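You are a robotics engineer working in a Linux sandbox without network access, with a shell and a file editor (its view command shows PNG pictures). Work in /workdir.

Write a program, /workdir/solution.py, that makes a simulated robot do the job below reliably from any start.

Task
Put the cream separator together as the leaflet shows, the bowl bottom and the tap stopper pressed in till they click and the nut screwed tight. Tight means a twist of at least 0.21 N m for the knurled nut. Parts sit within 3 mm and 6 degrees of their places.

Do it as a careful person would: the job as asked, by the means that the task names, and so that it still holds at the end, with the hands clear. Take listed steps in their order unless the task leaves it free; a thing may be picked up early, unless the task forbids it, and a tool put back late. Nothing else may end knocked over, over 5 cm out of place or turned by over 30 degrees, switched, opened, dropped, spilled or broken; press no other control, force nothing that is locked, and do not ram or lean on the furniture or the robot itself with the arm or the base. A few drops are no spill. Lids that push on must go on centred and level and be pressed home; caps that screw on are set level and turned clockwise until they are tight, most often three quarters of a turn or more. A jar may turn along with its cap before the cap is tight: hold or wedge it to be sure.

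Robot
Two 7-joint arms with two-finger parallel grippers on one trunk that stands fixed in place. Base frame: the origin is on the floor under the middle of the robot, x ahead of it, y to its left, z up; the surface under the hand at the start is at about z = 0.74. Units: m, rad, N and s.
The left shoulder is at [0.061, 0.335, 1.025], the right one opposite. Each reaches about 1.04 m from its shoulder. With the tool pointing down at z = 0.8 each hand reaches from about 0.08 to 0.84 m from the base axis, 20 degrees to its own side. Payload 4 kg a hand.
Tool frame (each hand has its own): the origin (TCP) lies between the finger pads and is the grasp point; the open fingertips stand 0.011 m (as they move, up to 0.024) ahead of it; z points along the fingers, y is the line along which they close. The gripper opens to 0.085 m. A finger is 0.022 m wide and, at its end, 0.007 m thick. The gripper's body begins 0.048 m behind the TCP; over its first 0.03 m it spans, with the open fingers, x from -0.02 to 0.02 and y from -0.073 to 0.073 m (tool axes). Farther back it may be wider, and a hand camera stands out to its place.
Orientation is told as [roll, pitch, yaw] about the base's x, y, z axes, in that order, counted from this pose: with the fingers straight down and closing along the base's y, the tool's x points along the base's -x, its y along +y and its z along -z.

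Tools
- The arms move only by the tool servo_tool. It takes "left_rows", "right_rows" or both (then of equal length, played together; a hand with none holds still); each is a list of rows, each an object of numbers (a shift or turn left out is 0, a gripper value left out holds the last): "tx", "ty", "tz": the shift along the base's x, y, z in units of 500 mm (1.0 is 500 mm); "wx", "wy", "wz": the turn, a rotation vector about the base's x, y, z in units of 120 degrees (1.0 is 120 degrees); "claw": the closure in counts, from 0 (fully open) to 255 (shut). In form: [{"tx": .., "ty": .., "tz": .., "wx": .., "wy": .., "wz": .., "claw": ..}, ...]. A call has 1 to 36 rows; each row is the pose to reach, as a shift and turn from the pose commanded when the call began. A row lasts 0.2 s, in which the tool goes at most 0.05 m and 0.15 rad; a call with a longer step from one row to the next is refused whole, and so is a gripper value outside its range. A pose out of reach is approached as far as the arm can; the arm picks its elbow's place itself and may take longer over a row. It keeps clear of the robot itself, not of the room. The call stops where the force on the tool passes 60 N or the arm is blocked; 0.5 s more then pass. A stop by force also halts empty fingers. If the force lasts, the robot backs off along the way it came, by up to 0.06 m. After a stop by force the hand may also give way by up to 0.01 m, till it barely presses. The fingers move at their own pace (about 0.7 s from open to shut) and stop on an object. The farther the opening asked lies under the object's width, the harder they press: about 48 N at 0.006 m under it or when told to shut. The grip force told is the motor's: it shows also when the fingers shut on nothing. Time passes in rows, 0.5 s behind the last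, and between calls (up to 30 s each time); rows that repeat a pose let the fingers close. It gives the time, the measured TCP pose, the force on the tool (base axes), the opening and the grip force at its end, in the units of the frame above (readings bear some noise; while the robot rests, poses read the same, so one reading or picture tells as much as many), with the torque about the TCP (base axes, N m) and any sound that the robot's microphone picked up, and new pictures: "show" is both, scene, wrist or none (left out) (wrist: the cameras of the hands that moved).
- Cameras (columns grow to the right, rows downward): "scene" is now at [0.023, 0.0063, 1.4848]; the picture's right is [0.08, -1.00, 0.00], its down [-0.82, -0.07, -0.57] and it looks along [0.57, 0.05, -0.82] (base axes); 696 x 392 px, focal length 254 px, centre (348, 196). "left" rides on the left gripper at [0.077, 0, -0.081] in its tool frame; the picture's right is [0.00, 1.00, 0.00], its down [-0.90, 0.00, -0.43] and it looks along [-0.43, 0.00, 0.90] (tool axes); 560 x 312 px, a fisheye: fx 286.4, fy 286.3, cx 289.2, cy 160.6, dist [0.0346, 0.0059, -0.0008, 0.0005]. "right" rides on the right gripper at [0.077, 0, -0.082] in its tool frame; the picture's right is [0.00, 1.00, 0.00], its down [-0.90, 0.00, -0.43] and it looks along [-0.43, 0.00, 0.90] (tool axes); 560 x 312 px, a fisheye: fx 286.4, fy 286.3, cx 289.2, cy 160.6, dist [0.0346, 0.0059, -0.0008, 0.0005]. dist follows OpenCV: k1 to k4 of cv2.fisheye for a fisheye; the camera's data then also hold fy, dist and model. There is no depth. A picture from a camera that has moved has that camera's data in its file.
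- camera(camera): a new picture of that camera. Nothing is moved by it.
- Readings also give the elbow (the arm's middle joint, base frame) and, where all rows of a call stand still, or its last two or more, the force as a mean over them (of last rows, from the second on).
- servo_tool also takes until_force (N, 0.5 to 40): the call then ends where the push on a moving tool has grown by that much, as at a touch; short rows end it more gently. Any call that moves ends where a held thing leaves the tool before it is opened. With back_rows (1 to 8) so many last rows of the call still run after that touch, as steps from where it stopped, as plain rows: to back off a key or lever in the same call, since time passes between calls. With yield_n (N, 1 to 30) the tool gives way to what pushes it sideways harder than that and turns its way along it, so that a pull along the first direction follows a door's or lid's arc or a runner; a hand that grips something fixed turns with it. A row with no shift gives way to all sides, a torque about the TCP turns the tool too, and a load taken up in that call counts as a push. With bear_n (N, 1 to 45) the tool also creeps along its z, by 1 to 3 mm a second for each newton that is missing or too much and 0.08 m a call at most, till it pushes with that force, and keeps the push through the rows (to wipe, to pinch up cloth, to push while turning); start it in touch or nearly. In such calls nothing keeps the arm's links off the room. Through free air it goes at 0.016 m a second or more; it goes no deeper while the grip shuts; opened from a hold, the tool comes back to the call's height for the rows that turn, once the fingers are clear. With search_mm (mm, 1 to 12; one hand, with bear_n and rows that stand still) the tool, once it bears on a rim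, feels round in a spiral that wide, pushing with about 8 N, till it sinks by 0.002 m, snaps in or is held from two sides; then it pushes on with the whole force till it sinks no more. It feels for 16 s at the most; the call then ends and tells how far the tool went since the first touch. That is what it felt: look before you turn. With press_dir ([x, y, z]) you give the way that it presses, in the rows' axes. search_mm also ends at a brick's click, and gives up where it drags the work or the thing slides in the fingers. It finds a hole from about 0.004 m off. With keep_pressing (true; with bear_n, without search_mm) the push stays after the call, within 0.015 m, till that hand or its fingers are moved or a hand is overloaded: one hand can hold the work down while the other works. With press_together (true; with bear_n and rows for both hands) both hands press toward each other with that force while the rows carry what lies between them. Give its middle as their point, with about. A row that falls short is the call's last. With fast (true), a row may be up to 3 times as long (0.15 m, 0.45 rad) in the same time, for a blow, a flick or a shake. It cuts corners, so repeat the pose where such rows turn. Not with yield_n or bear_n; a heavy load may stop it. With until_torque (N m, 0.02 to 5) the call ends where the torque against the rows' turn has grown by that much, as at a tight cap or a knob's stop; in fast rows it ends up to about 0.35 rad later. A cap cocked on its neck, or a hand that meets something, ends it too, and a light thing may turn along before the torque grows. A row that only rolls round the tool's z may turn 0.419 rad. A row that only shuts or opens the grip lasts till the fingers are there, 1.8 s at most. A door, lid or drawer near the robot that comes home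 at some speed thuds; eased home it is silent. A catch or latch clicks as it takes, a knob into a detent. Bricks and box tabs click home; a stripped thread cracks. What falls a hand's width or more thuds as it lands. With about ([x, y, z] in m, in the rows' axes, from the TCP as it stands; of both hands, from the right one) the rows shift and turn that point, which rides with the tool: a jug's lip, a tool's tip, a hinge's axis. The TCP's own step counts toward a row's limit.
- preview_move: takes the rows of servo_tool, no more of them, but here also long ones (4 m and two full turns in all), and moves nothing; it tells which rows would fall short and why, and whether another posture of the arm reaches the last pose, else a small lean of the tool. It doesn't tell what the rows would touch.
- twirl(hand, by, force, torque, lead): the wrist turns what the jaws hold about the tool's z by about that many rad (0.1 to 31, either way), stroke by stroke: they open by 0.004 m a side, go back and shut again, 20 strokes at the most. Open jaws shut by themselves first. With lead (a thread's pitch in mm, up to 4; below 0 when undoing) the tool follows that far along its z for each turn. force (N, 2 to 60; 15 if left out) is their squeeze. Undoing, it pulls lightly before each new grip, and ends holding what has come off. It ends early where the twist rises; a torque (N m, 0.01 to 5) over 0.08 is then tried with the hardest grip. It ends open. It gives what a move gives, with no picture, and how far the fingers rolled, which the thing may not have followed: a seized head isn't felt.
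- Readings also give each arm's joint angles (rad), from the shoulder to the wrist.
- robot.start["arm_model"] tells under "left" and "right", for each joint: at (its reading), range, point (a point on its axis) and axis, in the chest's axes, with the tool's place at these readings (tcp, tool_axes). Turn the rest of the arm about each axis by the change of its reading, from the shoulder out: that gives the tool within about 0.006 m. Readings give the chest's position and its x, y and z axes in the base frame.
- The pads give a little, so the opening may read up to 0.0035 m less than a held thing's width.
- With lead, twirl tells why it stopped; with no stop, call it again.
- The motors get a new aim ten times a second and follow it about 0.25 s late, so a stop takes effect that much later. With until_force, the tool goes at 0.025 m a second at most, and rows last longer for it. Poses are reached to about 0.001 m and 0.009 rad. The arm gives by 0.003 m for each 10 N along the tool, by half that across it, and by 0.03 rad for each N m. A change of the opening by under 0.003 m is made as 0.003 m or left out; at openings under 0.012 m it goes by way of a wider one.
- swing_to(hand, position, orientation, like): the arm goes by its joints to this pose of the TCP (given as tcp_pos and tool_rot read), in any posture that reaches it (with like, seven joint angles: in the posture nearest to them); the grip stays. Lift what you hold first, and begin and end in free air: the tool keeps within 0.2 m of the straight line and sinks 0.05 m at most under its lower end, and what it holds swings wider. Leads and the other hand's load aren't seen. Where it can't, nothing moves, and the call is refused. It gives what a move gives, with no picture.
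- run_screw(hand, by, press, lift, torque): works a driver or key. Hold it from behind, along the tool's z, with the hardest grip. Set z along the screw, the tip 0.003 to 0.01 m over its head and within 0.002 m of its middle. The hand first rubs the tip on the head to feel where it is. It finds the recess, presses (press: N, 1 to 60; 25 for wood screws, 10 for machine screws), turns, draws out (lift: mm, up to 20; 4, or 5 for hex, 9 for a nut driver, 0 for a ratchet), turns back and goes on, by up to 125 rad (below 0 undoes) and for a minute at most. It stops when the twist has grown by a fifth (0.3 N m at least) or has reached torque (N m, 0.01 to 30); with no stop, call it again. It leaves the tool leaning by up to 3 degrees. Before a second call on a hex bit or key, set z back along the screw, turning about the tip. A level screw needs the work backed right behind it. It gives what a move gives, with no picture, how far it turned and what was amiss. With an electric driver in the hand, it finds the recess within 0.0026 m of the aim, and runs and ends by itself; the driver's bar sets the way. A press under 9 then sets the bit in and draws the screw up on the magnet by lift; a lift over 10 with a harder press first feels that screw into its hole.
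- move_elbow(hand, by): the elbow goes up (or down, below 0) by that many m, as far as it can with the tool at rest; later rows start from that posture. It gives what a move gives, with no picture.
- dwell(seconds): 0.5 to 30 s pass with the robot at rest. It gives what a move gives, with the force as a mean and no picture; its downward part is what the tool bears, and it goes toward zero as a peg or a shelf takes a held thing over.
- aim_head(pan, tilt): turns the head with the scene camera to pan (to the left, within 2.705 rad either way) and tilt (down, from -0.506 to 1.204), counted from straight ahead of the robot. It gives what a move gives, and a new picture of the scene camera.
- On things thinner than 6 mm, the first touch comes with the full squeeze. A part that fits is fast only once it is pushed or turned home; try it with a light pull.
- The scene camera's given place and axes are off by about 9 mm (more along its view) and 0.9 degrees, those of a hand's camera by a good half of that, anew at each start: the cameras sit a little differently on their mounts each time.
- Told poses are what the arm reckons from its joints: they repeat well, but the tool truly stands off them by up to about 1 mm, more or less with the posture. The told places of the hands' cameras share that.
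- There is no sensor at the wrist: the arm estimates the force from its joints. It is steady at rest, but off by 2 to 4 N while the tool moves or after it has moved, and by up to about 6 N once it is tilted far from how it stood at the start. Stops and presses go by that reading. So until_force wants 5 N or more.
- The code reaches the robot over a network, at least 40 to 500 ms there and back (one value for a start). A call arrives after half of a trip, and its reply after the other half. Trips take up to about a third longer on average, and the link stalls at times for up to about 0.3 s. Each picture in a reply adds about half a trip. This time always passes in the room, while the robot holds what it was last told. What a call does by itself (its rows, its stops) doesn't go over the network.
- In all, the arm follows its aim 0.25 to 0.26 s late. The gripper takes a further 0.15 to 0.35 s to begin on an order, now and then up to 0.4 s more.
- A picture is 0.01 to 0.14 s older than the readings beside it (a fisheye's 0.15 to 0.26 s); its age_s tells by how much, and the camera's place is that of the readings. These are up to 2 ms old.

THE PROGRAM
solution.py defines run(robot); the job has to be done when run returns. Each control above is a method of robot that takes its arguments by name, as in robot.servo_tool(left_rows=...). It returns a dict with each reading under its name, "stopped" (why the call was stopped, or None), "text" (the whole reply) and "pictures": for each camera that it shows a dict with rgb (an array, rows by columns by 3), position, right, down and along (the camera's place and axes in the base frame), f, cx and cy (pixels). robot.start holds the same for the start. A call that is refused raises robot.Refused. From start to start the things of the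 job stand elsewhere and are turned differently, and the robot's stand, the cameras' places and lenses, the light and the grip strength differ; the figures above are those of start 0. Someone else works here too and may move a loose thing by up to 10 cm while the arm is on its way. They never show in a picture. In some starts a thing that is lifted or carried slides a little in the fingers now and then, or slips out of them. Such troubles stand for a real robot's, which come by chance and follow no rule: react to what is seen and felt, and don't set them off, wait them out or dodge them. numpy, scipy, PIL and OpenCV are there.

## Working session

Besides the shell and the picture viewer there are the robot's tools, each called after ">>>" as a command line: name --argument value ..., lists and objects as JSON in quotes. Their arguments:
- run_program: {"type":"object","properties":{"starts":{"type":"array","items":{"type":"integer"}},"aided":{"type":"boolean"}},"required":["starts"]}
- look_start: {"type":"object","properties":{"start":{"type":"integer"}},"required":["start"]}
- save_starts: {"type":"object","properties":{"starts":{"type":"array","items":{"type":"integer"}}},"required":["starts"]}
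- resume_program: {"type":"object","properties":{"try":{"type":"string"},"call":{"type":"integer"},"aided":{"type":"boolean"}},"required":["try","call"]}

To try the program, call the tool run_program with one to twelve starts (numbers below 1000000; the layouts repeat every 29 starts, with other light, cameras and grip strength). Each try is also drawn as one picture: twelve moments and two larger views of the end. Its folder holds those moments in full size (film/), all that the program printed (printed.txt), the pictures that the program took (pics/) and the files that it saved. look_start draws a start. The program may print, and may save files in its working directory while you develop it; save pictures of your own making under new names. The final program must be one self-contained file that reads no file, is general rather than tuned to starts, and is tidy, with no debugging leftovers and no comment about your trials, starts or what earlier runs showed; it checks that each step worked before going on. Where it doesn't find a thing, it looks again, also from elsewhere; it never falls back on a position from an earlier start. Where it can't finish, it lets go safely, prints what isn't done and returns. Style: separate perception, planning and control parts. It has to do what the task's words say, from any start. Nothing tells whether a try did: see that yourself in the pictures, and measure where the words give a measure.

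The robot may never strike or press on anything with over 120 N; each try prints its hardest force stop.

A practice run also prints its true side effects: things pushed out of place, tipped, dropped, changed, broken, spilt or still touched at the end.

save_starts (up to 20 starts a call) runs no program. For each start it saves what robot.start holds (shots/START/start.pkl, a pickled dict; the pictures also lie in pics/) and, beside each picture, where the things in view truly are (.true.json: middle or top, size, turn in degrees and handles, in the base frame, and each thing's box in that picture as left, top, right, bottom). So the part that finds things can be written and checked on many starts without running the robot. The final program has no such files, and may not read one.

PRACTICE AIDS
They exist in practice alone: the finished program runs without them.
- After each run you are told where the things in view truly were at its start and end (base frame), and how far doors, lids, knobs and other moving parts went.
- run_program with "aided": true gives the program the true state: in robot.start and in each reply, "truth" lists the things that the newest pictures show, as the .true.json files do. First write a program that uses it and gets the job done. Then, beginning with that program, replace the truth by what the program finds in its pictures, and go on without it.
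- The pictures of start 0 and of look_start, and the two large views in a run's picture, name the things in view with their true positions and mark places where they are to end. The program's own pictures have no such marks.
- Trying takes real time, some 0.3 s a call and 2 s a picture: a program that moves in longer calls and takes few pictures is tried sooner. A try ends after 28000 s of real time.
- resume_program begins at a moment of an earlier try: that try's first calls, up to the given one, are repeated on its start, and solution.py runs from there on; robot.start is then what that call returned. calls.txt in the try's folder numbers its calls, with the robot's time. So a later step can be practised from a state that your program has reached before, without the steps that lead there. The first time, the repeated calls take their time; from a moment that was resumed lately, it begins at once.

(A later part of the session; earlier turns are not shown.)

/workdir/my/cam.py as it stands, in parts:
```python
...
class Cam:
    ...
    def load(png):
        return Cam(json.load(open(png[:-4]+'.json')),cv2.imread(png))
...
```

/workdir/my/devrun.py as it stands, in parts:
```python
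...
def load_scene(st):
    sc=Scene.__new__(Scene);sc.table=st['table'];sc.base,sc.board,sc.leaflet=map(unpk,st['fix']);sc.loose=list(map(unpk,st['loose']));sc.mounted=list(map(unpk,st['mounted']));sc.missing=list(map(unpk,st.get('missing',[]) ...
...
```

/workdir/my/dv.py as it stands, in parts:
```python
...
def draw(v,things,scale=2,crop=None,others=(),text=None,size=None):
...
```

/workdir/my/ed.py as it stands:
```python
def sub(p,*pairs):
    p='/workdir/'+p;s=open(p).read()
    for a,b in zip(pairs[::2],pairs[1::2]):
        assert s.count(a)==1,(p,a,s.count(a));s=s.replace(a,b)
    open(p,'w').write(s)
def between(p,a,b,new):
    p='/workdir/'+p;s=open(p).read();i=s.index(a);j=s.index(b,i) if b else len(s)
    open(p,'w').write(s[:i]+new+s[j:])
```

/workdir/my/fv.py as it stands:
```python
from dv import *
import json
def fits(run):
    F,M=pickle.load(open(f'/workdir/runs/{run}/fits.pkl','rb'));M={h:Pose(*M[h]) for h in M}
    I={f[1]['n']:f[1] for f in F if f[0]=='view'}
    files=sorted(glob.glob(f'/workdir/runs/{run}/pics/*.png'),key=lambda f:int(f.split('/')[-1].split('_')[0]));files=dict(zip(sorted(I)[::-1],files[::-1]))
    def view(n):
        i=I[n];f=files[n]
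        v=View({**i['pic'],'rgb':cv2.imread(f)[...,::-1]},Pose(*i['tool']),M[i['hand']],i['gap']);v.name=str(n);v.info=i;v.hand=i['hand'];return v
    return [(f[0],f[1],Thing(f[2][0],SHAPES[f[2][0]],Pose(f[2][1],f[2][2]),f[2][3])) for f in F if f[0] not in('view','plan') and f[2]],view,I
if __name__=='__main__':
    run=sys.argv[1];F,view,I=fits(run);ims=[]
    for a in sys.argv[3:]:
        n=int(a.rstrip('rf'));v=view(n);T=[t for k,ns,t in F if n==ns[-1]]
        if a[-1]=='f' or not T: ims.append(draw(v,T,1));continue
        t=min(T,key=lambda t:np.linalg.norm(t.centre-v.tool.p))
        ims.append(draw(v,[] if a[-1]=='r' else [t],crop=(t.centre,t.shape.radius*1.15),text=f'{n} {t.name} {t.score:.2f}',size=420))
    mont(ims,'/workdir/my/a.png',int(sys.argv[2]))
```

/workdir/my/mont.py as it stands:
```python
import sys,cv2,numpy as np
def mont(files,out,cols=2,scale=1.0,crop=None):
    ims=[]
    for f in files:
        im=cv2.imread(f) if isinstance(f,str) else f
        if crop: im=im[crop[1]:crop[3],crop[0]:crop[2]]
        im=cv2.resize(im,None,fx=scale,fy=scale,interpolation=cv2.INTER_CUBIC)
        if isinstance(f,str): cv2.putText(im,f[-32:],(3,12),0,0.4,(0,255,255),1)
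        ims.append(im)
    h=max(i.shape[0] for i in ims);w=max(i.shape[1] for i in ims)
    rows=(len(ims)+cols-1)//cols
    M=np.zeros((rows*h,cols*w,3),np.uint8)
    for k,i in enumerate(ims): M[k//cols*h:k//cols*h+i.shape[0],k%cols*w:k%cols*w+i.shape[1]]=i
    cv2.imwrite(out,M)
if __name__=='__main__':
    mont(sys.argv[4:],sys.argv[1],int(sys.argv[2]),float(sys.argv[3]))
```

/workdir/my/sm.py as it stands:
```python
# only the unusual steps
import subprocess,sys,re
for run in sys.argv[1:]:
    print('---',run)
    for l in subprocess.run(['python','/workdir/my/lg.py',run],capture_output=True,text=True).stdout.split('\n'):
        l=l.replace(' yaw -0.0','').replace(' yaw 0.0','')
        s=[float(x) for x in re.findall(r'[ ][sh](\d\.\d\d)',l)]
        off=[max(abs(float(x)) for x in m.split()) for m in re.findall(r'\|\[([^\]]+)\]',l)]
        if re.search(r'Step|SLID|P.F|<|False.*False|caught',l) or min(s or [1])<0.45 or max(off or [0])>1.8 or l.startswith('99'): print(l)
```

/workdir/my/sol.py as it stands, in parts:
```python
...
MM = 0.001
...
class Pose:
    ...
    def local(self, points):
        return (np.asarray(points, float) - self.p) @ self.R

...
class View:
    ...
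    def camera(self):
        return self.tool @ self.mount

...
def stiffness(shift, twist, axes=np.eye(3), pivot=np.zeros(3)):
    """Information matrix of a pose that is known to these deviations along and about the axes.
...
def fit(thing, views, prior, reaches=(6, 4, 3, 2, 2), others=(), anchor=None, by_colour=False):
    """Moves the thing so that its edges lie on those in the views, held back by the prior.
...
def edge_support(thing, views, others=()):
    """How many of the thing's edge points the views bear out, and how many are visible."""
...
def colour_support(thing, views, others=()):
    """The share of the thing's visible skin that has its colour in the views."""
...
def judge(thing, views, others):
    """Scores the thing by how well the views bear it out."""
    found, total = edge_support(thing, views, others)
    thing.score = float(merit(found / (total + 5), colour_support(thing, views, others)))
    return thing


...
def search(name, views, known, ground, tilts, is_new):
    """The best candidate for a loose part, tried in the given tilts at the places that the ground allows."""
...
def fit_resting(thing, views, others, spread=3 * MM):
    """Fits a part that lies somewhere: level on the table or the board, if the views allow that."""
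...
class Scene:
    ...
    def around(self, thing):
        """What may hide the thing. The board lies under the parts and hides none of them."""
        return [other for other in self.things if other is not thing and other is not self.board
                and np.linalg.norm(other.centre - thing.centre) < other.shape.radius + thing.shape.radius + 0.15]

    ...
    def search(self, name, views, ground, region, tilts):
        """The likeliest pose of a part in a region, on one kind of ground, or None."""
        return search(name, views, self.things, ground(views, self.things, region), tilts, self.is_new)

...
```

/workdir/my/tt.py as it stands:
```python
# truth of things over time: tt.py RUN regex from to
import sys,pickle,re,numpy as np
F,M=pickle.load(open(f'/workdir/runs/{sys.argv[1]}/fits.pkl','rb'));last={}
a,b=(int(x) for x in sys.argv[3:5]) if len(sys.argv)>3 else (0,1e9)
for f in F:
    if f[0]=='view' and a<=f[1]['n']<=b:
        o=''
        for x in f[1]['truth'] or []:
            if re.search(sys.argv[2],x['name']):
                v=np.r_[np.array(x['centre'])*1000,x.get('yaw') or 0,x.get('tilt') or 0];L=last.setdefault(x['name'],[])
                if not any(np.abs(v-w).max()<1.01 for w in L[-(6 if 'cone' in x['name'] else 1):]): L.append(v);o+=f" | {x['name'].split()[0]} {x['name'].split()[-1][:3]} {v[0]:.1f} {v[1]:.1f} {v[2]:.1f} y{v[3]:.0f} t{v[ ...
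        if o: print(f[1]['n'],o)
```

View /workdir/start0/pics/000_scene.png

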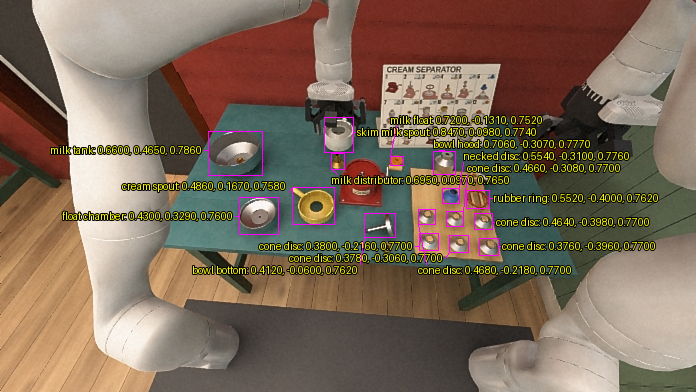

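```bash
cd /workdir; export OMP_NUM_THREADS=1 OPENBLAS_NUM_THREADS=1; cat my/dv.py | head -60; python my/sm.py 019_start15 019_start17 019_start20 019_start13 019_start16 | cut -c1-900; ls runs/019_start15
```

```text
import sys,pickle,glob,time;sys.path.insert(0,'/workdir/my')
import sol;from sol import *
from mont import mont
np.set_printoptions(precision=3,suppress=True,linewidth=170)
R0=np.diag([-1.,1.,-1.])
def rpy2R(r): return Rotation.from_euler('xyz',r).as_matrix()@R0
def nominal():
    a=np.array([-0.4305,0,0.9026]);a/=np.linalg.norm(a);r=np.array([0,1.,0]);return Pose([0.0768,0,-0.0815],np.c_[r,np.cross(a,r),a])
def oldviews(run,mounts,src='tcp'):
    out=[]
    for f in sorted(glob.glob(f'/workdir/runs/{run}/v_*.pkl')):
        d=pickle.load(open(f,'rb'));h=d['cam']
        if h=='scene':continue
        p=d['pic'];tool=Pose(d[h+'_tcp_pos'],rpy2R(d[h+'_tool_rot']))
        if src!='tcp':
            M=np.c_[p['right'],p['down'],p['along']];u,_,w=np.linalg.svd(M);t2=Pose(p['position'],u@w)@nominal().inverse()
            tool=t2 if src=='cam' else Pose(tool.p,t2.R)
        v=View(p,tool,mounts[h],d[h+'_finger_gap']);v.hand=h;v.name=f.split('/')[-1][2:-4];v.d=d;out.append(v)
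    return out
def draw(v,things,scale=2,crop=None,others=(),text=None,size=None):
    im=np.clip(v.rgb[...,::-1],0,255).astype(np.uint8)
    x0=y0=0
    if crop is not None:
        c=v.project(crop[0]);r=int(np.clip(crop[1]/np.linalg.norm(crop[0]-v.camera.p)*286,15,156))
        x0=int(np.clip(c[0]-r,0,560-2*r));y0=int(np.clip(c[1]-r,0,312-2*r));im=im[y0:y0+2*r,x0:x0+2*r]
        scale=(size or 400)/(2*r)
    im=cv2.resize(im,None,fx=scale,fy=scale,interpolation=cv2.INTER_CUBIC)
    for t in things:
        P,_,_,w,_=t.shape.edges(t.pose.local(v.camera.p));P=t.pose.place(P)
        for u,k in zip(v.project(P),w):
            q=((u-[x0,y0]+0.5)*scale-0.5)
            cv2.circle(im,(int(round(q[0])),int(round(q[1]))),1 if scale>1.5 else 0,(0,255,0) if k==1 else (255,0,255),-1)
    cv2.putText(im,text or getattr(v,'name',''),(3,12),0,0.45,(0,255,255),1)
    return im
def load(run):
    """survey/calib views of a run"""
    f=glob.glob(f'/workdir/runs/{run}/views.pkl')[0]
    D=pickle.load(open(f,'rb'));mounts={};V=[]
    for d in D:
        m=mounts.setdefault(d['hand'],Pose(*d['mount']))
        v=View(d['pic'],Pose(*d['tool']),m,d['gap']);v.hand=d['hand'];v.name=d['tag'];v.truth=d.get('truth');V.append(v)
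    return V,mounts
def findbase(v):
    X,Y=np.mgrid[0.4:0.8:0.002,-0.25:0.25:0.002];im=v.sample(v.project(np.dstack([X,Y,0*X+0.836])))
    red=((im[...,0]>1.3*im[...,1])&(im[...,0]>1.3*im[...,2])&(im[...,1]<1.3*im[...,2]+10)).astype(np.float32)
    y,x=np.mgrid[-40:41,-40:41];rr=np.hypot(x,y)*0.002;k=(rr<0.061)*1.0-((rr>0.064)&(rr<0.074))*1.0
    sc=cv2.filter2D(red,-1,k.astype(np.float32));i=sc.argmax();return np.array([X.flat[i],Y.flat[i],0.74])
def truth(V):
    d={}
    for v in V:
        for t in v.truth or []: d[(t['name'],tuple(t['centre']))]=t
    return list(d.values())
def calibrated(run):
    V,m=load(run)
    for h in HANDS:
        vs=[v for v in V if v.hand==h and v.name=='calib']
        T=[Thing('base',SHAPES['base'],Pose(findbase(vs[0]),turn_z(-np.pi/2)))]
        calibrate(m[h],vs,T,[stiffness([.02,.02,.002],[.002,.002,.1])],[vs[0],vs[1]])
    return V,m,T[0]
def plane(v,pose,xr,yr,res=0.001,grid=0.02):
--- 019_start15
0@72 |Step 1: no grip on the bowl bottom has room.@77 |Step 1: no grip on the bowl bottom has room.@84 |Step 1: no grip on the bowl bottom has room.@91 |Step 1: no grip on the bowl bottom has room.@97 |Step 1: no grip on the bowl bottom has room.@103 |Step 1: no grip on the bowl bottom has room.@109 |Step 1: no grip on the bowl bottom has room.@115 |Step 1: no grip on the bowl bottom has room.@121 |Step 1: no grip on the bowl bottom has room.@128 |Step 1: no grip on the bowl bottom has room.@136 |Step 1: no grip on the bowl bottom has room.@143 |Step 1: no grip on the bowl bottom has room.@149 |Step 1: no grip on the bowl bottom has room.@157 |Step 1: no grip on the bowl bottom has room.@163
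99@164 |Not mounted: bowl bottom, rubber ring, milk distributor, con@165
--- 019_start17
0@72 PlT c3.2 l-82 |Step 1: the milk distributor is not where it was.@84 PlT c5.1 l-82 |Step 1: the bowl bottom is not where it was.@130 PlT c6.8 l-82 |Step 1: the milk distributor is not where it was.@175 PlT c8.3 l-82 |Step 1: the bowl bottom is not where it was.@221 PrF c4.5 l111 h0.44 h0.53 |rests -0.6 PrT c0.3 l0 h0.68 h0.65 |rests 1.0 |[-0.7 0.1 1.6] t0.4 s0.63 |pressed 20: -1.8 False |pressed 32: -3.0 True |[-1.3 -0.3 -0.3] t0.2 s0.71
11@570 PrT c1.6 l-0 h0.80 h0.79 |rests 8.6 |6.4 False |3.5 False |1.6 True |[-1.1 -0.1 -0.4] t1.1 s0.72
14@649 PlT c0.1 l0 h0.58 h0.55 |rests -0.3 |[ 2.1 1. -0.3] t0.4 s0.67
15@673 PrT c0.3 l0 h0.71SLID h0.62 |rests -0.5 |[-1.1 0.3 -0.4] t0.3 s0.68
--- 019_start20
0@72 PrT c2.3 l-90 |Step 1: the bowl bottom is not where it was.@84 PlT c2.6 l-90 |Step 1: the bowl bottom is not where it was.@128 PrT c3.5 l-74 |Step 1: the bowl bottom is not where it was.@156 PlT c4.0 l-90 |Step 1: the bowl bottom is not where it was.@183 PrT c4.1 l-90 |Step 1: the bowl bottom is not where it was.@211 PrT c4.0 l90 h0.51 h0.45 |rests 0.8 |[-0.5 -0.3 1.4] t0.1 s0.64 |pressed 20: -1.4 True |[0.3 0.4 0.1] t0.1 s0.76
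2@295 PrT c0.6 l-0 h0.62 h0.61 |rests -0.3 |[-0.2 -0.  1.6] t1.2 s0.34 |[0. 0.1 1.7] t1.3 s0.42
11@522 PlT c1.6 l0 h0.84 h0.81 |rests 8.7 |5.1 False |2.3 False |0.5 True |[0.4 0.1 0.3] t0.2 s0.74
16@648 PlT c0.0 l-0 h0.40SLID h0.43 |rests 1.8 |[2.9 1.4 2.2] t2.8 s0.53 |[3.3 1.4 2.3] t3.0 s0.56 |Step 17: the milk tank does not sit right.@677 PlT c0.0 l-0 h0.16 h0.13 |rests 4.2 |rests 3.8 |Step 17: the milk tank caught on its way down.@706 h0.43SLID |rests -1.0 |[3.2 7.4 3.6] t4.1 s0.54 |[2.9 7.3 3.3] t3.9 s0.48 |Step 17: the milk tank does not sit right.@726 PlT c0.0 l-0 h0.23 h0.22 |rests 13.3 |rests 9.4 |Step 17: the milk tank caught on its way down.@757 h0.25 |rests 10.3 |rests 3.8 |Step 17: the milk tank caught on its way down.@765 h0.27 |rests 3.4 |[ 0.8 -0.1 2.6] t5.0 s0.60 PlT c0.1 l0 h0.46 h0.46 |rests 3.1 |rests 2.4 |Step 17: the milk tank caught on its way down.@813 |Step 17: the arm was stopped on its way.@816 h0.46 |rests -1.8 |[ 1. -0.6 1. ] t5.9 s0.63 |[ 1.5 -0.7 1.2] t6.2 s0.65 |Step 16: the milk float does not sit right.@836 PrT c0.6 l10 h0.58 h0.57 |rests 3.3 |res
99@1003 h0.46SLID |rests -4.2 |Not mounted: milk tank, tap stopper.@1011
--- 019_start13
0@72 PrT c2.6 l82 h0.49 h0.46 |rests 1.6 |[-0.3 0.2 2. ] t0.3 s0.70 |pressed 20: -2.3 True |[-0.2 -0.  0.4] t0.2 s0.77
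1@111 PrT c1.3 l-42 |Step 2: the tap stopper is not where it was.@117 PrT c1.4 l-42 h0.63 h0.68 |rests 4.2 |[-0.4 0.4 -0.2] t0.4 s0.66
2@157 PrT c0.5 l10 h0.55 h0.57 |rests -0.7 |[0.2 0.6 0.6] t0.1 s0.44
11@376 PrT c1.6 l-0 h0.81 h0.66 |rests 9.1 |5.6 False |3.3 False |1.6 True |[-0.3 0. -0.6] t0.9 s0.77
17@528 PrF c2.5 l-90 h0.59 h0.67 |rests -0.7 PrT c3.0 l-66 h0.69 h0.48 |rests 1.5 |[ 0.3 -0.4 0.8] t0.4 s0.70 |pressed 20: 0.8 False |pressed 32: 0.0 True |[-0.2 -0.1 -0.8] t0.5 s0.76
--- 019_start16
0@72 PlT c2.3 l-66 |Step 1: the arm was stopped on its way.@84 |Step 1: the bowl bottom is not where it was.@89 PlT c2.4 l74 h0.49 h0.52 |rests 1.3 |[0.2 0.4 1.1] t0.2 s0.64 |pressed 20: -1.5 True |[0. 0.4 0.6] t0.1 s0.73
10@371 PrT c0.6 l10 |Step 11: the bowl hood is not where it was.@380 PrT c0.7 l10 h0.58 h0.57 |rests 0.1 |[ 0.5 -0.1 0.2] t0.1 s0.76
11@422 PlT c1.6 l-0 h0.79 h0.80 |rests 9.2 |6.3 False |4.7 False |2.2 True |[-0.3 0.3 0. ] t0.5 s0.78
14@500 PlT c0.1 l0 h0.57 h0.53SLID |rests -1.0 |[-0.6 0.3 -0.2] t0.1 s0.68
15@524 PlT c0.3 l-0 <534 left> |Step 16: the milk float slipped out of the fingers.@537 PlF c7.4 l180 h0.67SLID <570 left> |Step 16: the milk float slipped out of the fingers.@571 PlF c7.3 l160 h0.77SLID h0.75 |rests -4.6 PlF c8.0 l160 h0.76SLID h0.73 |rests -4.2 PlF c10.1 l180 h0.72SLID h0.74 |rests 33.3 PlF c9.2 l160 h0.77SLID h0.75 |rests -3.6 PlF c7.7 l180 h0.79SLID h0.74 |rests -4.1 PlF c8.0 l180 h0.66SLID h0.65 |rests -3.6 PlF c8.1 l180 h0.78SLID h0.75 |rests -3.9 PlF c8.1 l160 h0.74SLID h0.76 |rests -3.9 PlF c9.0 l180 h0.62SLID h0.69 |rests -3.0 PlF c7.8 l180 h0.72 h0.73 |rests -3.6 PlF c8.1 l160 h0.76SLID h0.73 |rests -4.0 PlF c9.2 l160 h0.68SLID h0.68 |rests -4.0
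99@1047 |Not mounted: milk float, milk tank, tap stopper.@1048
calls.txt
film
film.png
fits.pkl
log.txt
pics
printed.txt
solution.py
state00.pkl
state99.pkl
```

```bash
cd /workdir; export OMP_NUM_THREADS=1 OPENBLAS_NUM_THREADS=1; python my/lg.py 019_start15 72 92; python my/tt.py 019_start15 . 0 80 | head -20; python my/fv.py 019_start15 2 75f 77f 82f 84f
```

```text
72 t128 r14 p[470.5 -499.9 1140.4] F[-1.5 -1.1 -3.1] g85.3
##  base seen 0.70 0.66 [-0.2 -0.  0. ]
  search milk tank OpenGround 3s s0.72 c[694.1 448.8 786.2] t1
  search skim milk spout OpenGround 3s s0.88 c[780. 200.3 773.3] t0
  search cream spout OpenGround 2s s0.90 c[480.4 179.7 758.2] t1
  search float chamber OpenGround 2s s0.74 c[473.2 374.9 758.8] t1
  search bowl hood OpenGround 4s s0.67 c[620.6 -202.8 780.4] t0
  search milk distributor OpenGround 4s s0.70 c[688.6 -485.6 766. ] t0
  search milk float OpenGround 2s s0.68 c[461.3 -52.9 752. ] t1
  search tap stopper OpenGround 11s s0.83 c[722. -219.5 758. ] t83
  search bowl bottom OpenGround 26s s0.65 c[716.2 -62.6 760.8] t111
  search knurled nut OpenGround 1s s0.81 c[812.8 13.1 745.6] t2
== step 0 after call 72
73 t162 r13 p[678.8 -85.4 919.3] F[-1.8 -1.4 -1.8] g85.3
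76 t168 r17 p[704.7 -55.6 924.5] F[-1.3 -2.7 -1.2] g85.3
  rest bowl bottom True s0.53 p[710.5 -104.1 777. ] d[1.4 -0.2 -0.6] t110.9
  noplan bowl bottom 15s
## Step 1: no grip on the bowl bottom has room.
79 t188 r17 p[679.3 -83.9 919.4] F[-2. -1.6 -2.5] g85.3
82 t194 r19 p[707.1 -74.9 924.2] F[-1.3 -1.4 -2.1] g85.3
  rest bowl bottom True s0.48 p[709.9 -104.  778.5] d[-0.6 0.2 1.4] t111.1
  noplan bowl bottom 13s
## Step 1: no grip on the bowl bottom has room.
86 t214 r19 p[682.4 -83.1 921.2] F[0.8 -0.8 -0.9] g85.3
90 t218 r9 p[716.4 -156.8 896.4] F[-1.5 0.2 -1.9] g85.3
  rest bowl bottom True s0.49 p[709.9 -104.  777.9] d[-0. -0. -0.5] t111.4
  noplan bowl bottom 14s
## Step 1: no grip on the bowl bottom has room.
7  | rubber rin 603.0 -378.0 762.0 y-92 t0 | milk dis 688.0 -485.0 765.0 y19 t0 | cone dis 434.0 -192.0 770.0 y-92 t0 | cone dis 431.0 -282.0 770.0 y-92 t0 | cone dis 427.0 -371.0 770.0 y-92 t0 | cone dis 522.0 -195.0 770.0 y-92 t0 | cone dis 519.0 -285.0 770.0 y-92 t0 | cone dis 515.0 -375.0 770.0 y-92 t0 | necked dis 607.0 -288.0 776.0 y-92 t0 | bowl hoo 621.0 -203.0 781.0 y-7 t0 | skim spo 780.0 200.0 774.0 y106 t0 | cream spo 491.0 178.0 758.0 y-28 t0 | float cha 473.0 374.0 760.0 y70 t0 | milk tan 693.0 449.0 786.0 y-171 t0 | milk flo 463.0 -53.0 752.0 y133 t0 | bowl bot 716.0 -62.0 762.0 y81 t111Traceback (most recent call last):
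  File "/workdir/my/fv.py", line 14, in <module>
    n=int(a.rstrip('rf'));v=view(n);T=[t for k,ns,t in F if n==ns[-1]]
                            ~~~~^^^
  File "/workdir/my/fv.py", line 8, in view
    i=I[n];f=files[n]
      ~^^^
KeyError: 77
```

```bash
cd /workdir; export OMP_NUM_THREADS=1 OPENBLAS_NUM_THREADS=1; python my/fv.py 019_start15 2 75f 78f 81f 84f 2>&1 | tail -1; python - <<'E'
import pickle
F,M=pickle.load(open('/workdir/runs/019_start15/fits.pkl','rb'));print([f[1]['n'] for f in F if f[0]=='view'])
E
```

```text
KeyError: 84
[7, 10, 13, 16, 20, 23, 26, 29, 34, 37, 40, 43, 46, 49, 55, 58, 61, 64, 67, 70, 75, 78, 81, 85, 89, 92, 95, 98, 101, 104, 107, 110, 113, 116, 119, 122, 125, 129, 133, 137, 141, 144, 147, 150, 155, 158, 161, 164]
```

```bash
cd /workdir; export OMP_NUM_THREADS=1 OPENBLAS_NUM_THREADS=1; python my/fv.py 019_start15 2 13f 75f 78f 92f 2>&1 | tail -1
```

```text
(no output)
```

View /workdir/my/a.png

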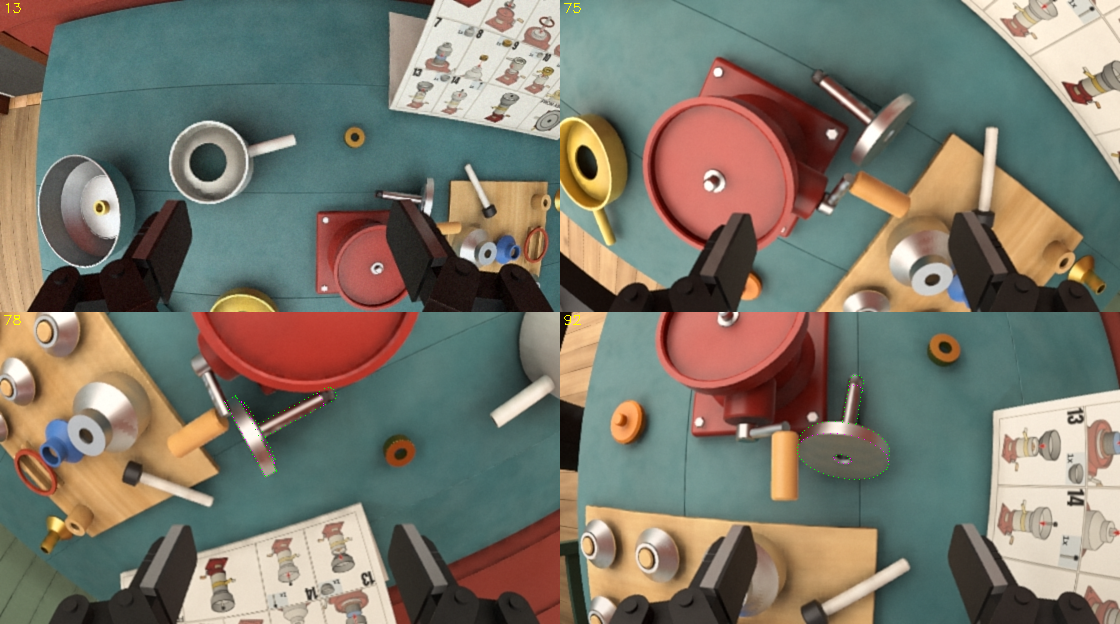

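```bash
cd /workdir; export OMP_NUM_THREADS=1 OPENBLAS_NUM_THREADS=1; python my/lg.py 019_start20 73 130 | grep -v "^[0-9]" ; python my/lg.py 019_start17 73 132 | grep -v "^[0-9]";  python my/lg.py 019_start13 111 120; python my/lg.py 019_start16 76 92; python my/tt.py 019_start16 "bottom|hood" 0 420
```

```text
  rest bowl bottom True s0.50 p[756.8 54.8 777.9] d[0.2 0.6 1.8] t111.1
  plan bowl bottom right finalTrue c2.3 lean-90 tilt21/90 drop0 h42 0s
  rest bowl bottom False s0.50 p[756.8 54.8 777.9] d[0. 0. 0.] t111.1
## Step 1: the bowl bottom is not where it was.
  rest bowl hood False s0.56 p[705.3 -131.6 746.7] d[0. 0. 0.] t13.4
  rest tap stopper True s0.72 p[557.9 -125.4 758.9] d[0.3 -0.5 -0.2] t93.9
  search bowl bottom OpenGround 6s s0.54 c[728.  24.9 763.4] t114
  search bowl bottom OpenGround 19s s0.55 c[728.  24.8 763.8] t115
  found bowl bottom True s0.50 c[727.  24.9 761.3] t112
  rest necked disc True s0.69 p[580.2 -225.9 761.5] d[0.2 0.2 0.1] t0.0
  rest tap stopper True s0.67 p[557.9 -124.7 757.5] d[-0.  0.7 -1.4] t92.8
  rest bowl bottom True s0.57 p[756.4 53.3 778.7] d[-0.8 -0.5 0.7] t111.8
  search bowl hood OpenGround 1s s0.59 c[732.5 -106.4 775.7] t9
  search bowl hood OpenGround 12s s0.59 c[732.5 -106.4 775.8] t9
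  found bowl hood True s0.53 c[732.2 -106.6 776.7] t10
  rest bowl bottom True s0.44 p[756.3 53.8 777.4] d[-0.1 0.5 -1.3] t110.9
  rest bowl hood True s0.50 p[729.2 -109.9 745.4] d[0.9 0. -1. ] t9.2
  plan bowl bottom left finalTrue c2.6 lean-90 tilt21/90 drop0 h42 1s
  rest bowl bottom False s0.44 p[756.3 53.8 777.4] d[0. 0. 0.] t110.9
  rest bowl hood True s0.50 p[729.2 -109.9 745.4] d[0. 0. 0.] t9.2
## Step 1: the bowl bottom is not where it was.
  rest skim milk spout True s0.83 p[712.6 98.4 740. ] d[-1.6 -1.7 -0. ] t0.0
  rest milk distributor True s0.67 p[693.1 -211.4 745.5] d[-0.3 -0.4 0.1] t11.7
  rest bowl bottom True s0.48 p[683.6 -109.6 777.6] d[-0.3 -0.7 -0.2] t111.2
  plan bowl bottom left finalTrue c3.2 lean-82 tilt33/82 drop0 h42 0s
  rest skim milk spout True s0.83 p[712.6 98.4 740. ] d[0. 0. 0.] t0.0
  rest milk distributor False s0.67 p[693.1 -211.4 745.5] d[0. 0. 0.] t11.7
  rest bowl bottom False s0.48 p[683.6 -109.6 777.6] d[0. 0. 0.] t111.2
## Step 1: the milk distributor is not where it was.
  rest skim milk spout True s0.84 p[715. 100. 740.] d[2.4 1.7 0. ] t0.0
  search bowl bottom OpenGround 4s s0.49 c[707. -72. 759.7] t111
  search bowl bottom OpenGround 14s s0.49 c[707. -72.1 759.8] t111
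  found bowl bottom True s0.52 c[703.6 -73.1 760.5] t111
  rest necked disc True s0.74 p[578.5 -365.6 761.5] d[-0.2 -0.4 -0. ] t0.0
  rest bowl bottom True s0.54 p[683.6 -109.6 777.3] d[-0.5 0.6 0.5] t111.6
  search milk distributor OpenGround 1s s0.74 c[693.2 -206.2 770.3] t12
  found milk distributor True s0.78 c[693.6 -206.4 770.2] t12
  rest skim milk spout True s0.83 p[712.6 98.6 740. ] d[-2.3 -1.5 0. ] t0.0
  rest bowl bottom True s0.50 p[683.9 -109.8 777.2] d[0.3 -0.2 -0.2] t111.6
  rest milk distributor True s0.70 p[693.1 -210.7 746.1] d[-0.4 0.7 0.4] t11.5
  plan bowl bottom left finalTrue c5.1 lean-82 tilt33/82 drop0 h42 1s
  rest skim milk spout True s0.83 p[712.6 98.6 740. ] d[0. 0. 0.] t0.0
  rest bowl bottom False s0.50 p[683.9 -109.8 777.2] d[0. 0. 0.] t111.6
  rest milk distributor False s0.70 p[693.1 -210.7 746.1] d[0. 0. 0.] t11.5
## Step 1: the bowl bottom is not where it was.
112 t214 r13 p[581.3 -490.8 917.1] F[-1.8 0. -0.7] g84.7
  rest cone disc True s0.76 p[483.1 -484.8 761.5] d[0.1 -0.1 0.1] t0.0
  rest necked disc True s0.79 p[570.9 -394.8 761.5] d[-0.1 0.1 0. ] t0.0
  rest rubber ring True s0.71 p[571.2 -484.8 760. ] d[0.2 -0.  0.1] t0.0
  rest tap stopper True s0.77 p[689.8 -406.9 756.9] d[-0.3 -0.7 -0.8] t86.5
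  plan rubber ring right finalTrue c1.3 lean-42 tilt42/42 drop4 h0.6 1s
115 t219 r10 p[556.1 -482.9 867.2] F[-3.1 0.7 -0.8] g14.4
116 t221 r7 {until_force: 16.0} p[537.7 -477.5 831.2] F[-1.7 0.9 -2. ] g14.4
  rest cone disc True s0.66 p[482.9 -484.7 761.4] d[-0.2 0.2 -0.1] t0.0
  rest necked disc True s0.54 p[570.9 -395.  761.6] d[-0. -0.2 0.1] t0.0
  rest rubber ring True s0.71 p[570.9 -484.8 759.8] d[-0.3 -0. -0.2] t0.0
  rest tap stopper False s0.77 p[689.8 -406.9 756.9] d[0. 0. 0.] t86.5
## Step 2: the tap stopper is not where it was.
119 t225 r14 p[622.4 -458.8 1117.5] F[-1. -1.9 -0.5] g85.1
76 t164 r17 p[456.7 -7.7 924.6] F[-1. -2.4 -0.8] g85.3
  rest cone disc True s0.69 p[395.1 -104.7 761.5] d[-0.4 0.2 -0. ] t0.0
  rest cone disc True s0.52 p[482.8 -104.9 761.4] d[-0.5 0. -0.1] t0.0
  rest bowl bottom True s0.55 p[479.3 26.6 777.1] d[0.2 0.2 0. ] t111.1
  rest knurled nut True s0.75 p[374.2 -6.4 740. ] d[0.6 -0.2 0. ] t0.0
  plan bowl bottom left finalTrue c2.3 lean-66 tilt45/66 drop0 h42 0s
79 t170 r19 p[468.8 -452.9 1118.7] F[-0.1 0.2 -0.1] g85.3
81 t173 swing_to right p[469.6 -499.3 1139.4] F[1.7 0.6 -1.1] g85.3
82 t176 l13 p[468.2 76.3 875.5] F[-1.5 -2.8 -2.3] g32.0
83 t181 l3 {until_force: 16.0} p[469.5 -3. 829.2] F[-1.7 -2.5 -1.1] g32.0 STOP r3 force c
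84 t183 l3 p[469.8 -2.9 874. ] F[-1.3 -1. -0.7] g32.0
## Step 1: the arm was stopped on its way.
85 t186 l15 p[431.2  7.1 918.8] F[-0.2 -1.2 0.5] g85.3
88 t192 l17 p[457.2 -20.6 924.3] F[-0.8 -0.2 0.2] g85.3
  rest cone disc True s0.69 p[395.1 -104.7 761.5] d[0. 0. 0.] t0.0
  rest cone disc True s0.61 p[481.7 -106.4 761.5] d[-1.1 -1.5 0.1] t0.0
  rest bowl bottom False s0.55 p[479.3 26.6 777.1] d[0. 0. 0.] t111.1
  rest knurled nut True s0.40 p[373.9 -5.7 740. ] d[-0.3 0.7 0. ] t0.0
## Step 1: the bowl bottom is not where it was.
91 t197 l17 p[410.4  19.2 1111.1] F[-0.2 -0.5 1.4] g85.3
7  | bowl hoo 723.0 -319.0 776.0 y93 t9 | bowl bot 469.0 -14.0 762.0 y-179 t111
87  | bowl bot 457.0 -26.0 761.0 y170 t111
121  | bowl bot 457.0 -26.0 806.0 y170 t110
125  | bowl bot 575.0 101.0 897.0 y-75 t0
131  | bowl bot 575.0 100.0 878.0 y-75 t0
381  | bowl hoo 720.0 -402.0 771.0 y45 t0
410  | bowl hoo 721.0 -403.0 815.0 y45 t0
413  | bowl hoo 575.0 100.0 917.0 y48 t0
419  | bowl hoo 575.0 100.0 878.0 y47 t0
```

```bash
cd /workdir; export OMP_NUM_THREADS=1 OPENBLAS_NUM_THREADS=1; cat > my/t16.py <<'E'
# draw the last known poses of things in given views: t16.py RUN:N:regex ...
from fv import *
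import re,devrun
ims=[]
for a in sys.argv[1:]:
    run,n,rx=a.split(':');n=int(n);F,view,I=fits(run);v=view(n)
    T={}
    for k,ns,t in F:
        if ns[-1]<=n and re.search(rx,t.name): T[t.name]=t
    for t in T.values():
        f,tot=edge_support(t,[v]);print(a,t.name,round(f,1),round(tot,1),round(colour_support(t,[v]),2))
    ims.append(draw(v,list(T.values()),1.4))
mont(ims,'/workdir/my/a.png',2)
E
python my/t16.py 019_start20:84:bottom 019_start20:128:bottom "019_start17:84:bottom|distrib" 019_start13:118:stopper 2>&1 | tail; sed -n 80,84p runs/019_start16/calls.txt | cut -c1-400
```

```text
Traceback (most recent call last):
  File "/workdir/my/t16.py", line 6, in <module>
    run,n,rx=a.split(':');n=int(n);F,view,I=fits(run);v=view(n)
                                                        ~~~~^^^
  File "/workdir/my/fv.py", line 8, in view
    i=I[n];f=files[n]
      ~^^^
KeyError: 84
80 171.2 s servo_tool
81 172.7 s swing_to
82 176.4 s servo_tool
83 181.4 s servo_tool
84 182.6 s servo_tool
```

```bash
cd /workdir; export OMP_NUM_THREADS=1 OPENBLAS_NUM_THREADS=1; python - <<'E'
from my.ed import *
sub('my/t16.py',"F,view,I=fits(run);v=view(n)","F,view,I=fits(run);n=min(I,key=lambda k:abs(k-n-0.6));v=view(n)")
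sub('my/fv.py',"n=int(a.rstrip('rf'));v=view(n)","n=int(a.rstrip('rf'));n=min(I,key=lambda k:abs(k-n-0.6));v=view(n)")
E
python my/t16.py 019_start20:84:bottom 019_start20:128:bottom "019_start17:84:bottom|distrib" 019_start13:118:stopper 2>&1 | tail
```

```text
019_start20:84:bottom bowl bottom 10.6 101.5 0.15
019_start20:128:bottom bowl bottom 8.9 100.5 0.12
019_start17:84:bottom|distrib milk distributor 21.7 86.0 0.62
019_start17:84:bottom|distrib bowl bottom 16.7 109.1 0.52
019_start13:118:stopper tap stopper 19.8 45.0 0.24
```

View /workdir/my/a.png

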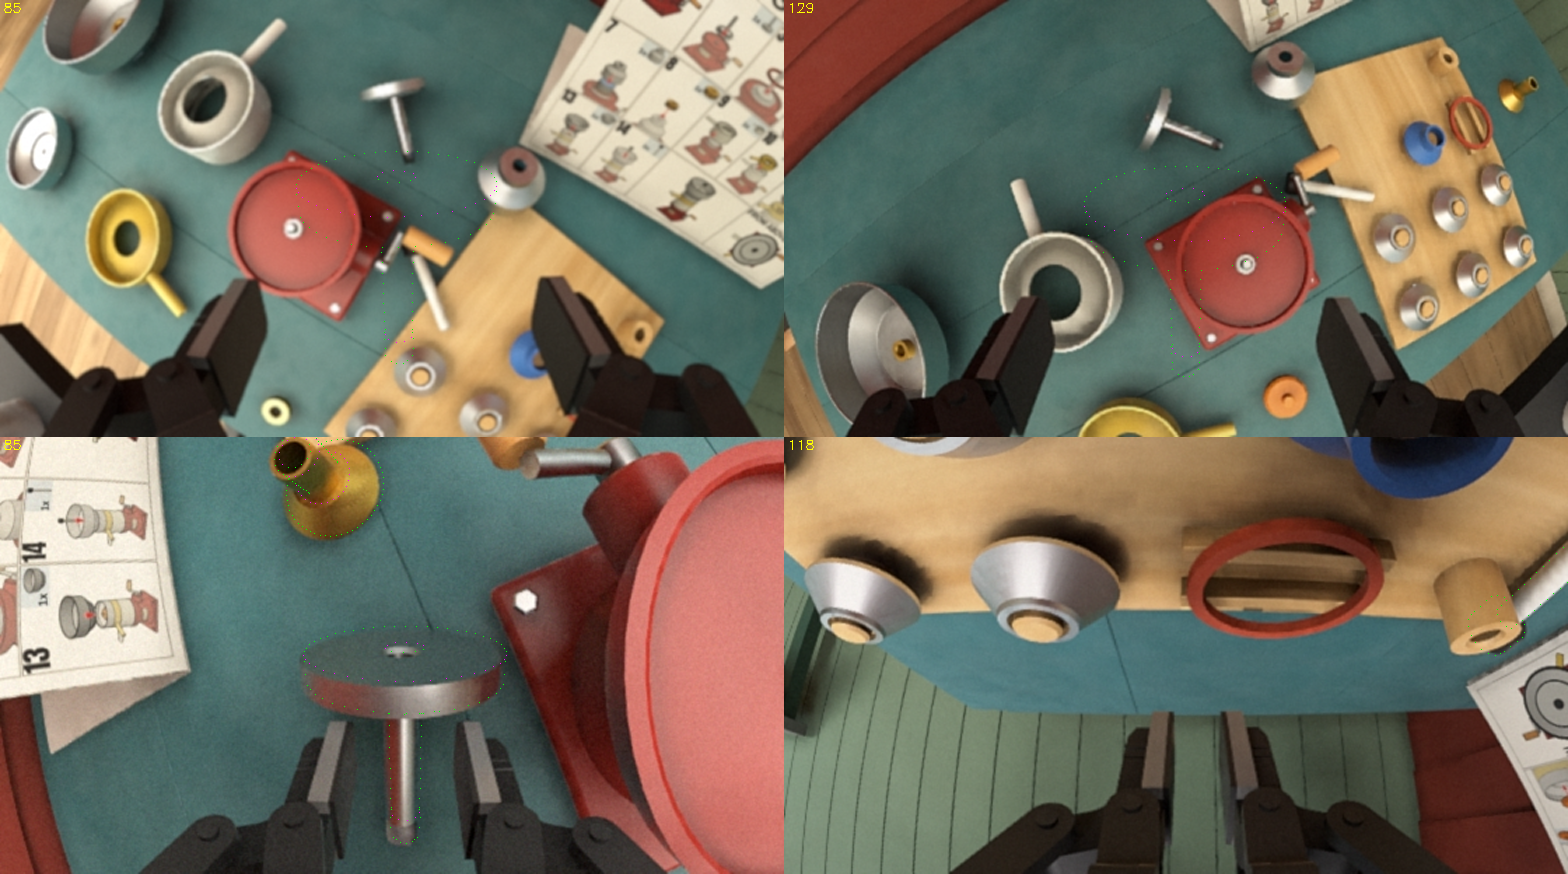

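```bash
cd /workdir; export OMP_NUM_THREADS=1 OPENBLAS_NUM_THREADS=1; cat > my/t17.py <<'E'
# replay all confirms: score on joint fit vs refit on latest; truth displacement
from fv import *
import re,devrun
def one(run):
    F0,M=pickle.load(open(f'/workdir/runs/{run}/fits.pkl','rb'));F,view,I=fits(run)
    S=[pickle.load(open(f,'rb')) for f in sorted(glob.glob(f'/workdir/runs/{run}/state*.pkl'))]
    L=[l for l in open(f'/workdir/runs/{run}/log.txt') if l.startswith('   rest')];out=[];cache={}
    for (k,ns,t),l in zip([f for f in F if f[0]=='rest'],L):
        ok=' True ' in l
        if ok and ns[-1]>130 and hash(l)%4: continue
        sc=devrun.load_scene([s for s in S if s['n']<=ns[-1]][-1])
        V=[cache.setdefault(n,None) or view(n) for n in ns]
        oth=[o for o in sc.around(t) if not(o.name==t.name and np.linalg.norm(o.centre-t.centre)<0.03)]
        j=fit_resting(t,V,oth);a=judge(j.at(j.pose),V[-1:],oth).score
        r=fit(j,V[-1:],stiffness(0.7*MM,0.01),(4,3,2,2),oth);b=judge(r,V[-1:],oth).score;f,tot=edge_support(r,V[-1:],oth)
        tr=[x for n in sorted(I) if n<=ns[-1] for x in I[n]['truth'] or [] if x['name']==t.name and n>=ns[-1]]
        e=min([np.linalg.norm(np.array(x['centre'])-t.centre)*1000 for x in tr] or [-1])
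        if not ok or a<0.42 and tot>40: out.append(f"{run} {ns[-1]} {t.name} {ok} joint {a:.2f} refit {b:.2f} edge {f/(tot+5):.2f} n{tot:.0f} col {colour_support(r,V[-1:],oth):.2f} moved {np.linalg.norm(r.centre-j.centre)*1000:.1f} truth {e:.0f}")
    return '\n'.join(out)
if __name__=='__main__':
    import multiprocessing as mp
    cv2.setNumThreads(1)
    with mp.Pool(2) as p:
        for o in p.imap(one,sys.argv[1:]): print(o,flush=True)
E
python my/t17.py 019_start13 019_start16 019_start17 019_start18 019_start19 019_start20 019_start21 018_start2 018_start14 2>&1 | tail -70
```

```text
019_start13 118 tap stopper False joint 0.29 refit 0.33 edge 0.46 n45 col 0.26 moved 0.3 truth -1
019_start16 90 bowl bottom False joint 0.20 refit 0.20 edge 0.23 n103 col 0.39 moved 0.1 truth 17
019_start16 90 knurled nut True joint 0.41 refit 0.42 edge 0.75 n51 col 0.13 moved 0.2 truth -1
019_start16 100 knurled nut True joint 0.28 refit 0.29 edge 0.73 n43 col 0.00 moved 0.4 truth -1
019_start16 381 bowl hood False joint 0.08 refit 0.09 edge 0.09 n125 col 0.43 moved 0.2 truth 83
019_start16 564 milk float True joint 0.41 refit 0.42 edge 0.42 n74 col 0.88 moved 0.1 truth 7
019_start17 85 milk distributor False joint 0.24 refit 0.25 edge 0.25 n84 col 0.61 moved 0.2 truth 2
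019_start17 85 bowl bottom False joint 0.25 refit 0.35 edge 0.35 n104 col 0.57 moved 0.6 truth 1
019_start17 131 bowl bottom False joint 0.26 refit 0.36 edge 0.36 n102 col 0.61 moved 0.8 truth 2
019_start17 131 milk distributor False joint 0.22 refit 0.46 edge 0.46 n94 col 0.65 moved 1.5 truth 2
019_start17 176 milk distributor False joint 0.24 refit 0.24 edge 0.24 n90 col 0.60 moved 0.5 truth 2
019_start17 176 bowl bottom False joint 0.18 refit 0.32 edge 0.32 n102 col 0.54 moved 1.1 truth 2
019_start17 222 bowl bottom False joint 0.18 refit 0.38 edge 0.38 n105 col 0.55 moved 1.3 truth 2
019_start17 222 milk distributor False joint 0.23 refit 0.24 edge 0.24 n82 col 0.61 moved 0.2 truth 2

019_start19 205 cone disc True joint 0.39 refit 0.39 edge 0.70 n63 col 0.13 moved 0.2 truth 0
019_start19 453 float chamber False joint 0.06 refit 0.05 edge 0.05 n176 col 0.74 moved 0.2 truth 58
019_start20 79 bowl bottom True joint 0.03 refit 0.03 edge 0.04 n111 col 0.21 moved 0.1 truth 1
019_start20 85 bowl bottom False joint 0.07 refit 0.07 edge 0.12 n102 col 0.14 moved 0.1 truth 1
019_start20 94 bowl hood False joint 0.01 refit 0.01 edge 0.02 n97 col 0.00 moved 0.0 truth 30
019_start20 94 tap stopper True joint 0.05 refit 0.05 edge 0.10 n47 col 0.08 moved 0.1 truth -1
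019_start20 109 necked disc True joint 0.02 refit 0.02 edge 0.06 n81 col 0.00 moved 0.0 truth 0
019_start20 109 tap stopper True joint 0.04 refit 0.04 edge 0.06 n49 col 0.32 moved 0.1 truth -1
019_start20 123 bowl bottom True joint 0.01 refit 0.01 edge 0.01 n101 col 0.13 moved 0.0 truth 1
019_start20 123 bowl hood True joint 0.01 refit 0.01 edge 0.02 n99 col 0.00 moved 0.1 truth 1
019_start20 129 bowl bottom False joint 0.05 refit 0.05 edge 0.10 n102 col 0.11 moved 0.2 truth 1
019_start20 138 bowl hood True joint 0.01 refit 0.01 edge 0.02 n78 col 0.06 moved 0.0 truth 1
019_start20 151 bowl bottom True joint 0.00 refit 0.00 edge 0.01 n110 col 0.14 moved 0.0 truth 1
019_start20 157 bowl bottom False joint 0.09 refit 0.09 edge 0.14 n111 col 0.20 moved 0.3 truth 1
019_start20 166 tap stopper True joint 0.04 refit 0.04 edge 0.08 n46 col 0.07 moved 0.0 truth -1
019_start20 184 bowl bottom False joint 0.06 refit 0.06 edge 0.11 n97 col 0.13 moved 0.2 truth 2
019_start20 193 bowl hood True joint 0.01 refit 0.01 edge 0.02 n78 col 0.04 moved 0.0 truth 1
019_start20 206 bowl hood True joint 0.08 refit 0.08 edge 0.11 n100 col 0.28 moved 0.2 truth 1
019_start20 212 bowl bottom False joint 0.08 refit 0.08 edge 0.14 n102 col 0.15 moved 0.1 truth 1
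019_start20 221 tap stopper True joint 0.03 refit 0.03 edge 0.06 n47 col 0.06 moved 0.0 truth -1
019_start20 353 cone disc True joint 0.04 refit 0.04 edge 0.09 n127 col 0.00 moved 0.1 truth 0
019_start20 353 cone disc True joint 0.01 refit 0.02 edge 0.04 n105 col 0.00 moved 0.1 truth 1
019_start20 357 cone disc True joint 0.06 refit 0.06 edge 0.09 n142 col 0.21 moved 0.0 truth 0
019_start20 377 cone disc True joint 0.00 refit 0.00 edge 0.01 n114 col 0.00 moved 0.0 truth 1
019_start20 477 necked disc True joint 0.05 refit 0.05 edge 0.05 n121 col 0.64 moved 0.2 truth 0
019_start20 501 bowl hood True joint 0.08 refit 0.08 edge 0.08 n129 col 0.50 moved 0.2 truth 1
019_start20 578 cream spout True joint 0.05 refit 0.05 edge 0.09 n127 col 0.17 moved 0.4 truth 9
019_start20 603 float chamber True joint 0.05 refit 0.05 edge 0.05 n196 col 0.54 moved 0.0 truth 1
019_start20 654 milk tank True joint 0.14 refit 0.14 edge 0.14 n164 col 0.73 moved 0.2 truth 1
019_start20 744 milk tank True joint 0.13 refit 0.13 edge 0.13 n163 col 0.75 moved 0.2 truth 1
019_start21 419 knurled nut False joint 0.28 refit 0.28 edge 0.55 n69 col 0.10 moved 0.1 truth -1
018_start2 85 bowl bottom False joint 0.24 refit 0.25 edge 0.45 n89 col 0.12 moved 0.1 truth 1
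018_start14 78 bowl bottom True joint 0.29 refit 0.30 edge 0.51 n101 col 0.16 moved 0.1 truth 2
018_start14 82 bowl bottom False joint 0.27 refit 0.29 edge 0.44 n102 col 0.21 moved 0.3 truth 2
```

```bash
cd /workdir; export OMP_NUM_THREADS=1 OPENBLAS_NUM_THREADS=1; ls runs/019_start20/pics | head -8; ls runs/019_start20/pics | grep -c png; python - <<'E'
import sys;sys.path.insert(0,'my')
from ed import *
sub('my/fv.py',"files=dict(zip(sorted(I)[::-1],files[::-1]))","files=dict(zip(sorted(I),[f for f in files if not f.split('/')[-1].startswith('000')]))")
from fv import *
import devrun
F,view,I=fits('019_start17');print(len(I))
ims=[]
for n in (85,222):
  v=view(n)
  for k,ns,t in F:
    if k=='rest' and ns[-1]==n and t.name!='skim milk spout':
        print(ns,[I[x]['hand'] for x in ns])
        r=fit(t,[v],stiffness(2*MM,0.03),(9,7,5,4,3,2,2));print(t.name,judge(r,[v],()).score,(r.centre-t.centre)*1000,v.camera.local(r.centre)*1000-v.camera.local(t.centre)*1000,r.centre*1000,[x['centre'] for x in I[n]['truth'] if x['name']==t.name])
        ims.append(draw(v,[r],crop=(t.centre,t.shape.radius*1.15),size=420))
mont(ims,'/workdir/my/a.png',4)
E
grep "base seen" runs/019_start*/log.txt
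```

```text
000_left.json
000_left.png
000_right.json
000_right.png
000_scene.json
000_scene.png
009_left.json
009_left.png
257
196
[75, 78, 85] ['right', 'right', 'left']
milk distributor 0.6869643357271061 [ 2.85   0.911 -0.416] [-2.131  1.984  0.805] [ 695.906 -205.43   769.54 ] [[0.695, -0.206, 0.77]]
[75, 78, 85] ['right', 'right', 'left']
bowl bottom 0.43088430761789975 [2.653 0.553 0.158] [-2.224  1.534  0.271] [705.58  -71.863 761.418] [[0.704, -0.072, 0.762]]
[212, 215, 222] ['right', 'right', 'left']
bowl bottom 0.4532445579792869 [2.545 1.142 0.7  ] [-2.058  1.973 -0.381] [705.498 -71.494 761.335] [[0.704, -0.072, 0.762]]
[212, 215, 222] ['right', 'right', 'left']
milk distributor 0.6804344949308065 [ 2.852  1.165 -0.389] [-2.065  2.202  0.727] [ 695.937 -205.463  769.028] [[0.695, -0.206, 0.77]]
runs/019_start13/log.txt:##   base seen 0.73 0.68 [ 0.4 -0.3 -0. ]
runs/019_start15/log.txt:##   base seen 0.70 0.66 [-0.2 -0.   0. ]
runs/019_start16/log.txt:##   base seen 0.68 0.66 [-0.2  0.5  0.2]
runs/019_start17/log.txt:##   base seen 0.66 0.67 [2.6 1.  0.1]
runs/019_start18/log.txt:##   base seen 0.68 0.73 [-0.4  0.5  0.1]
runs/019_start19/log.txt:##   base seen 0.71 0.67 [-0.3  0.1  0.1]
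runs/019_start20/log.txt:##   base seen 0.64 0.60 [0.8 0.7 0.3]
runs/019_start21/log.txt:##   base seen 0.71 0.64 [ 0.3 -0.9  0.3]
```

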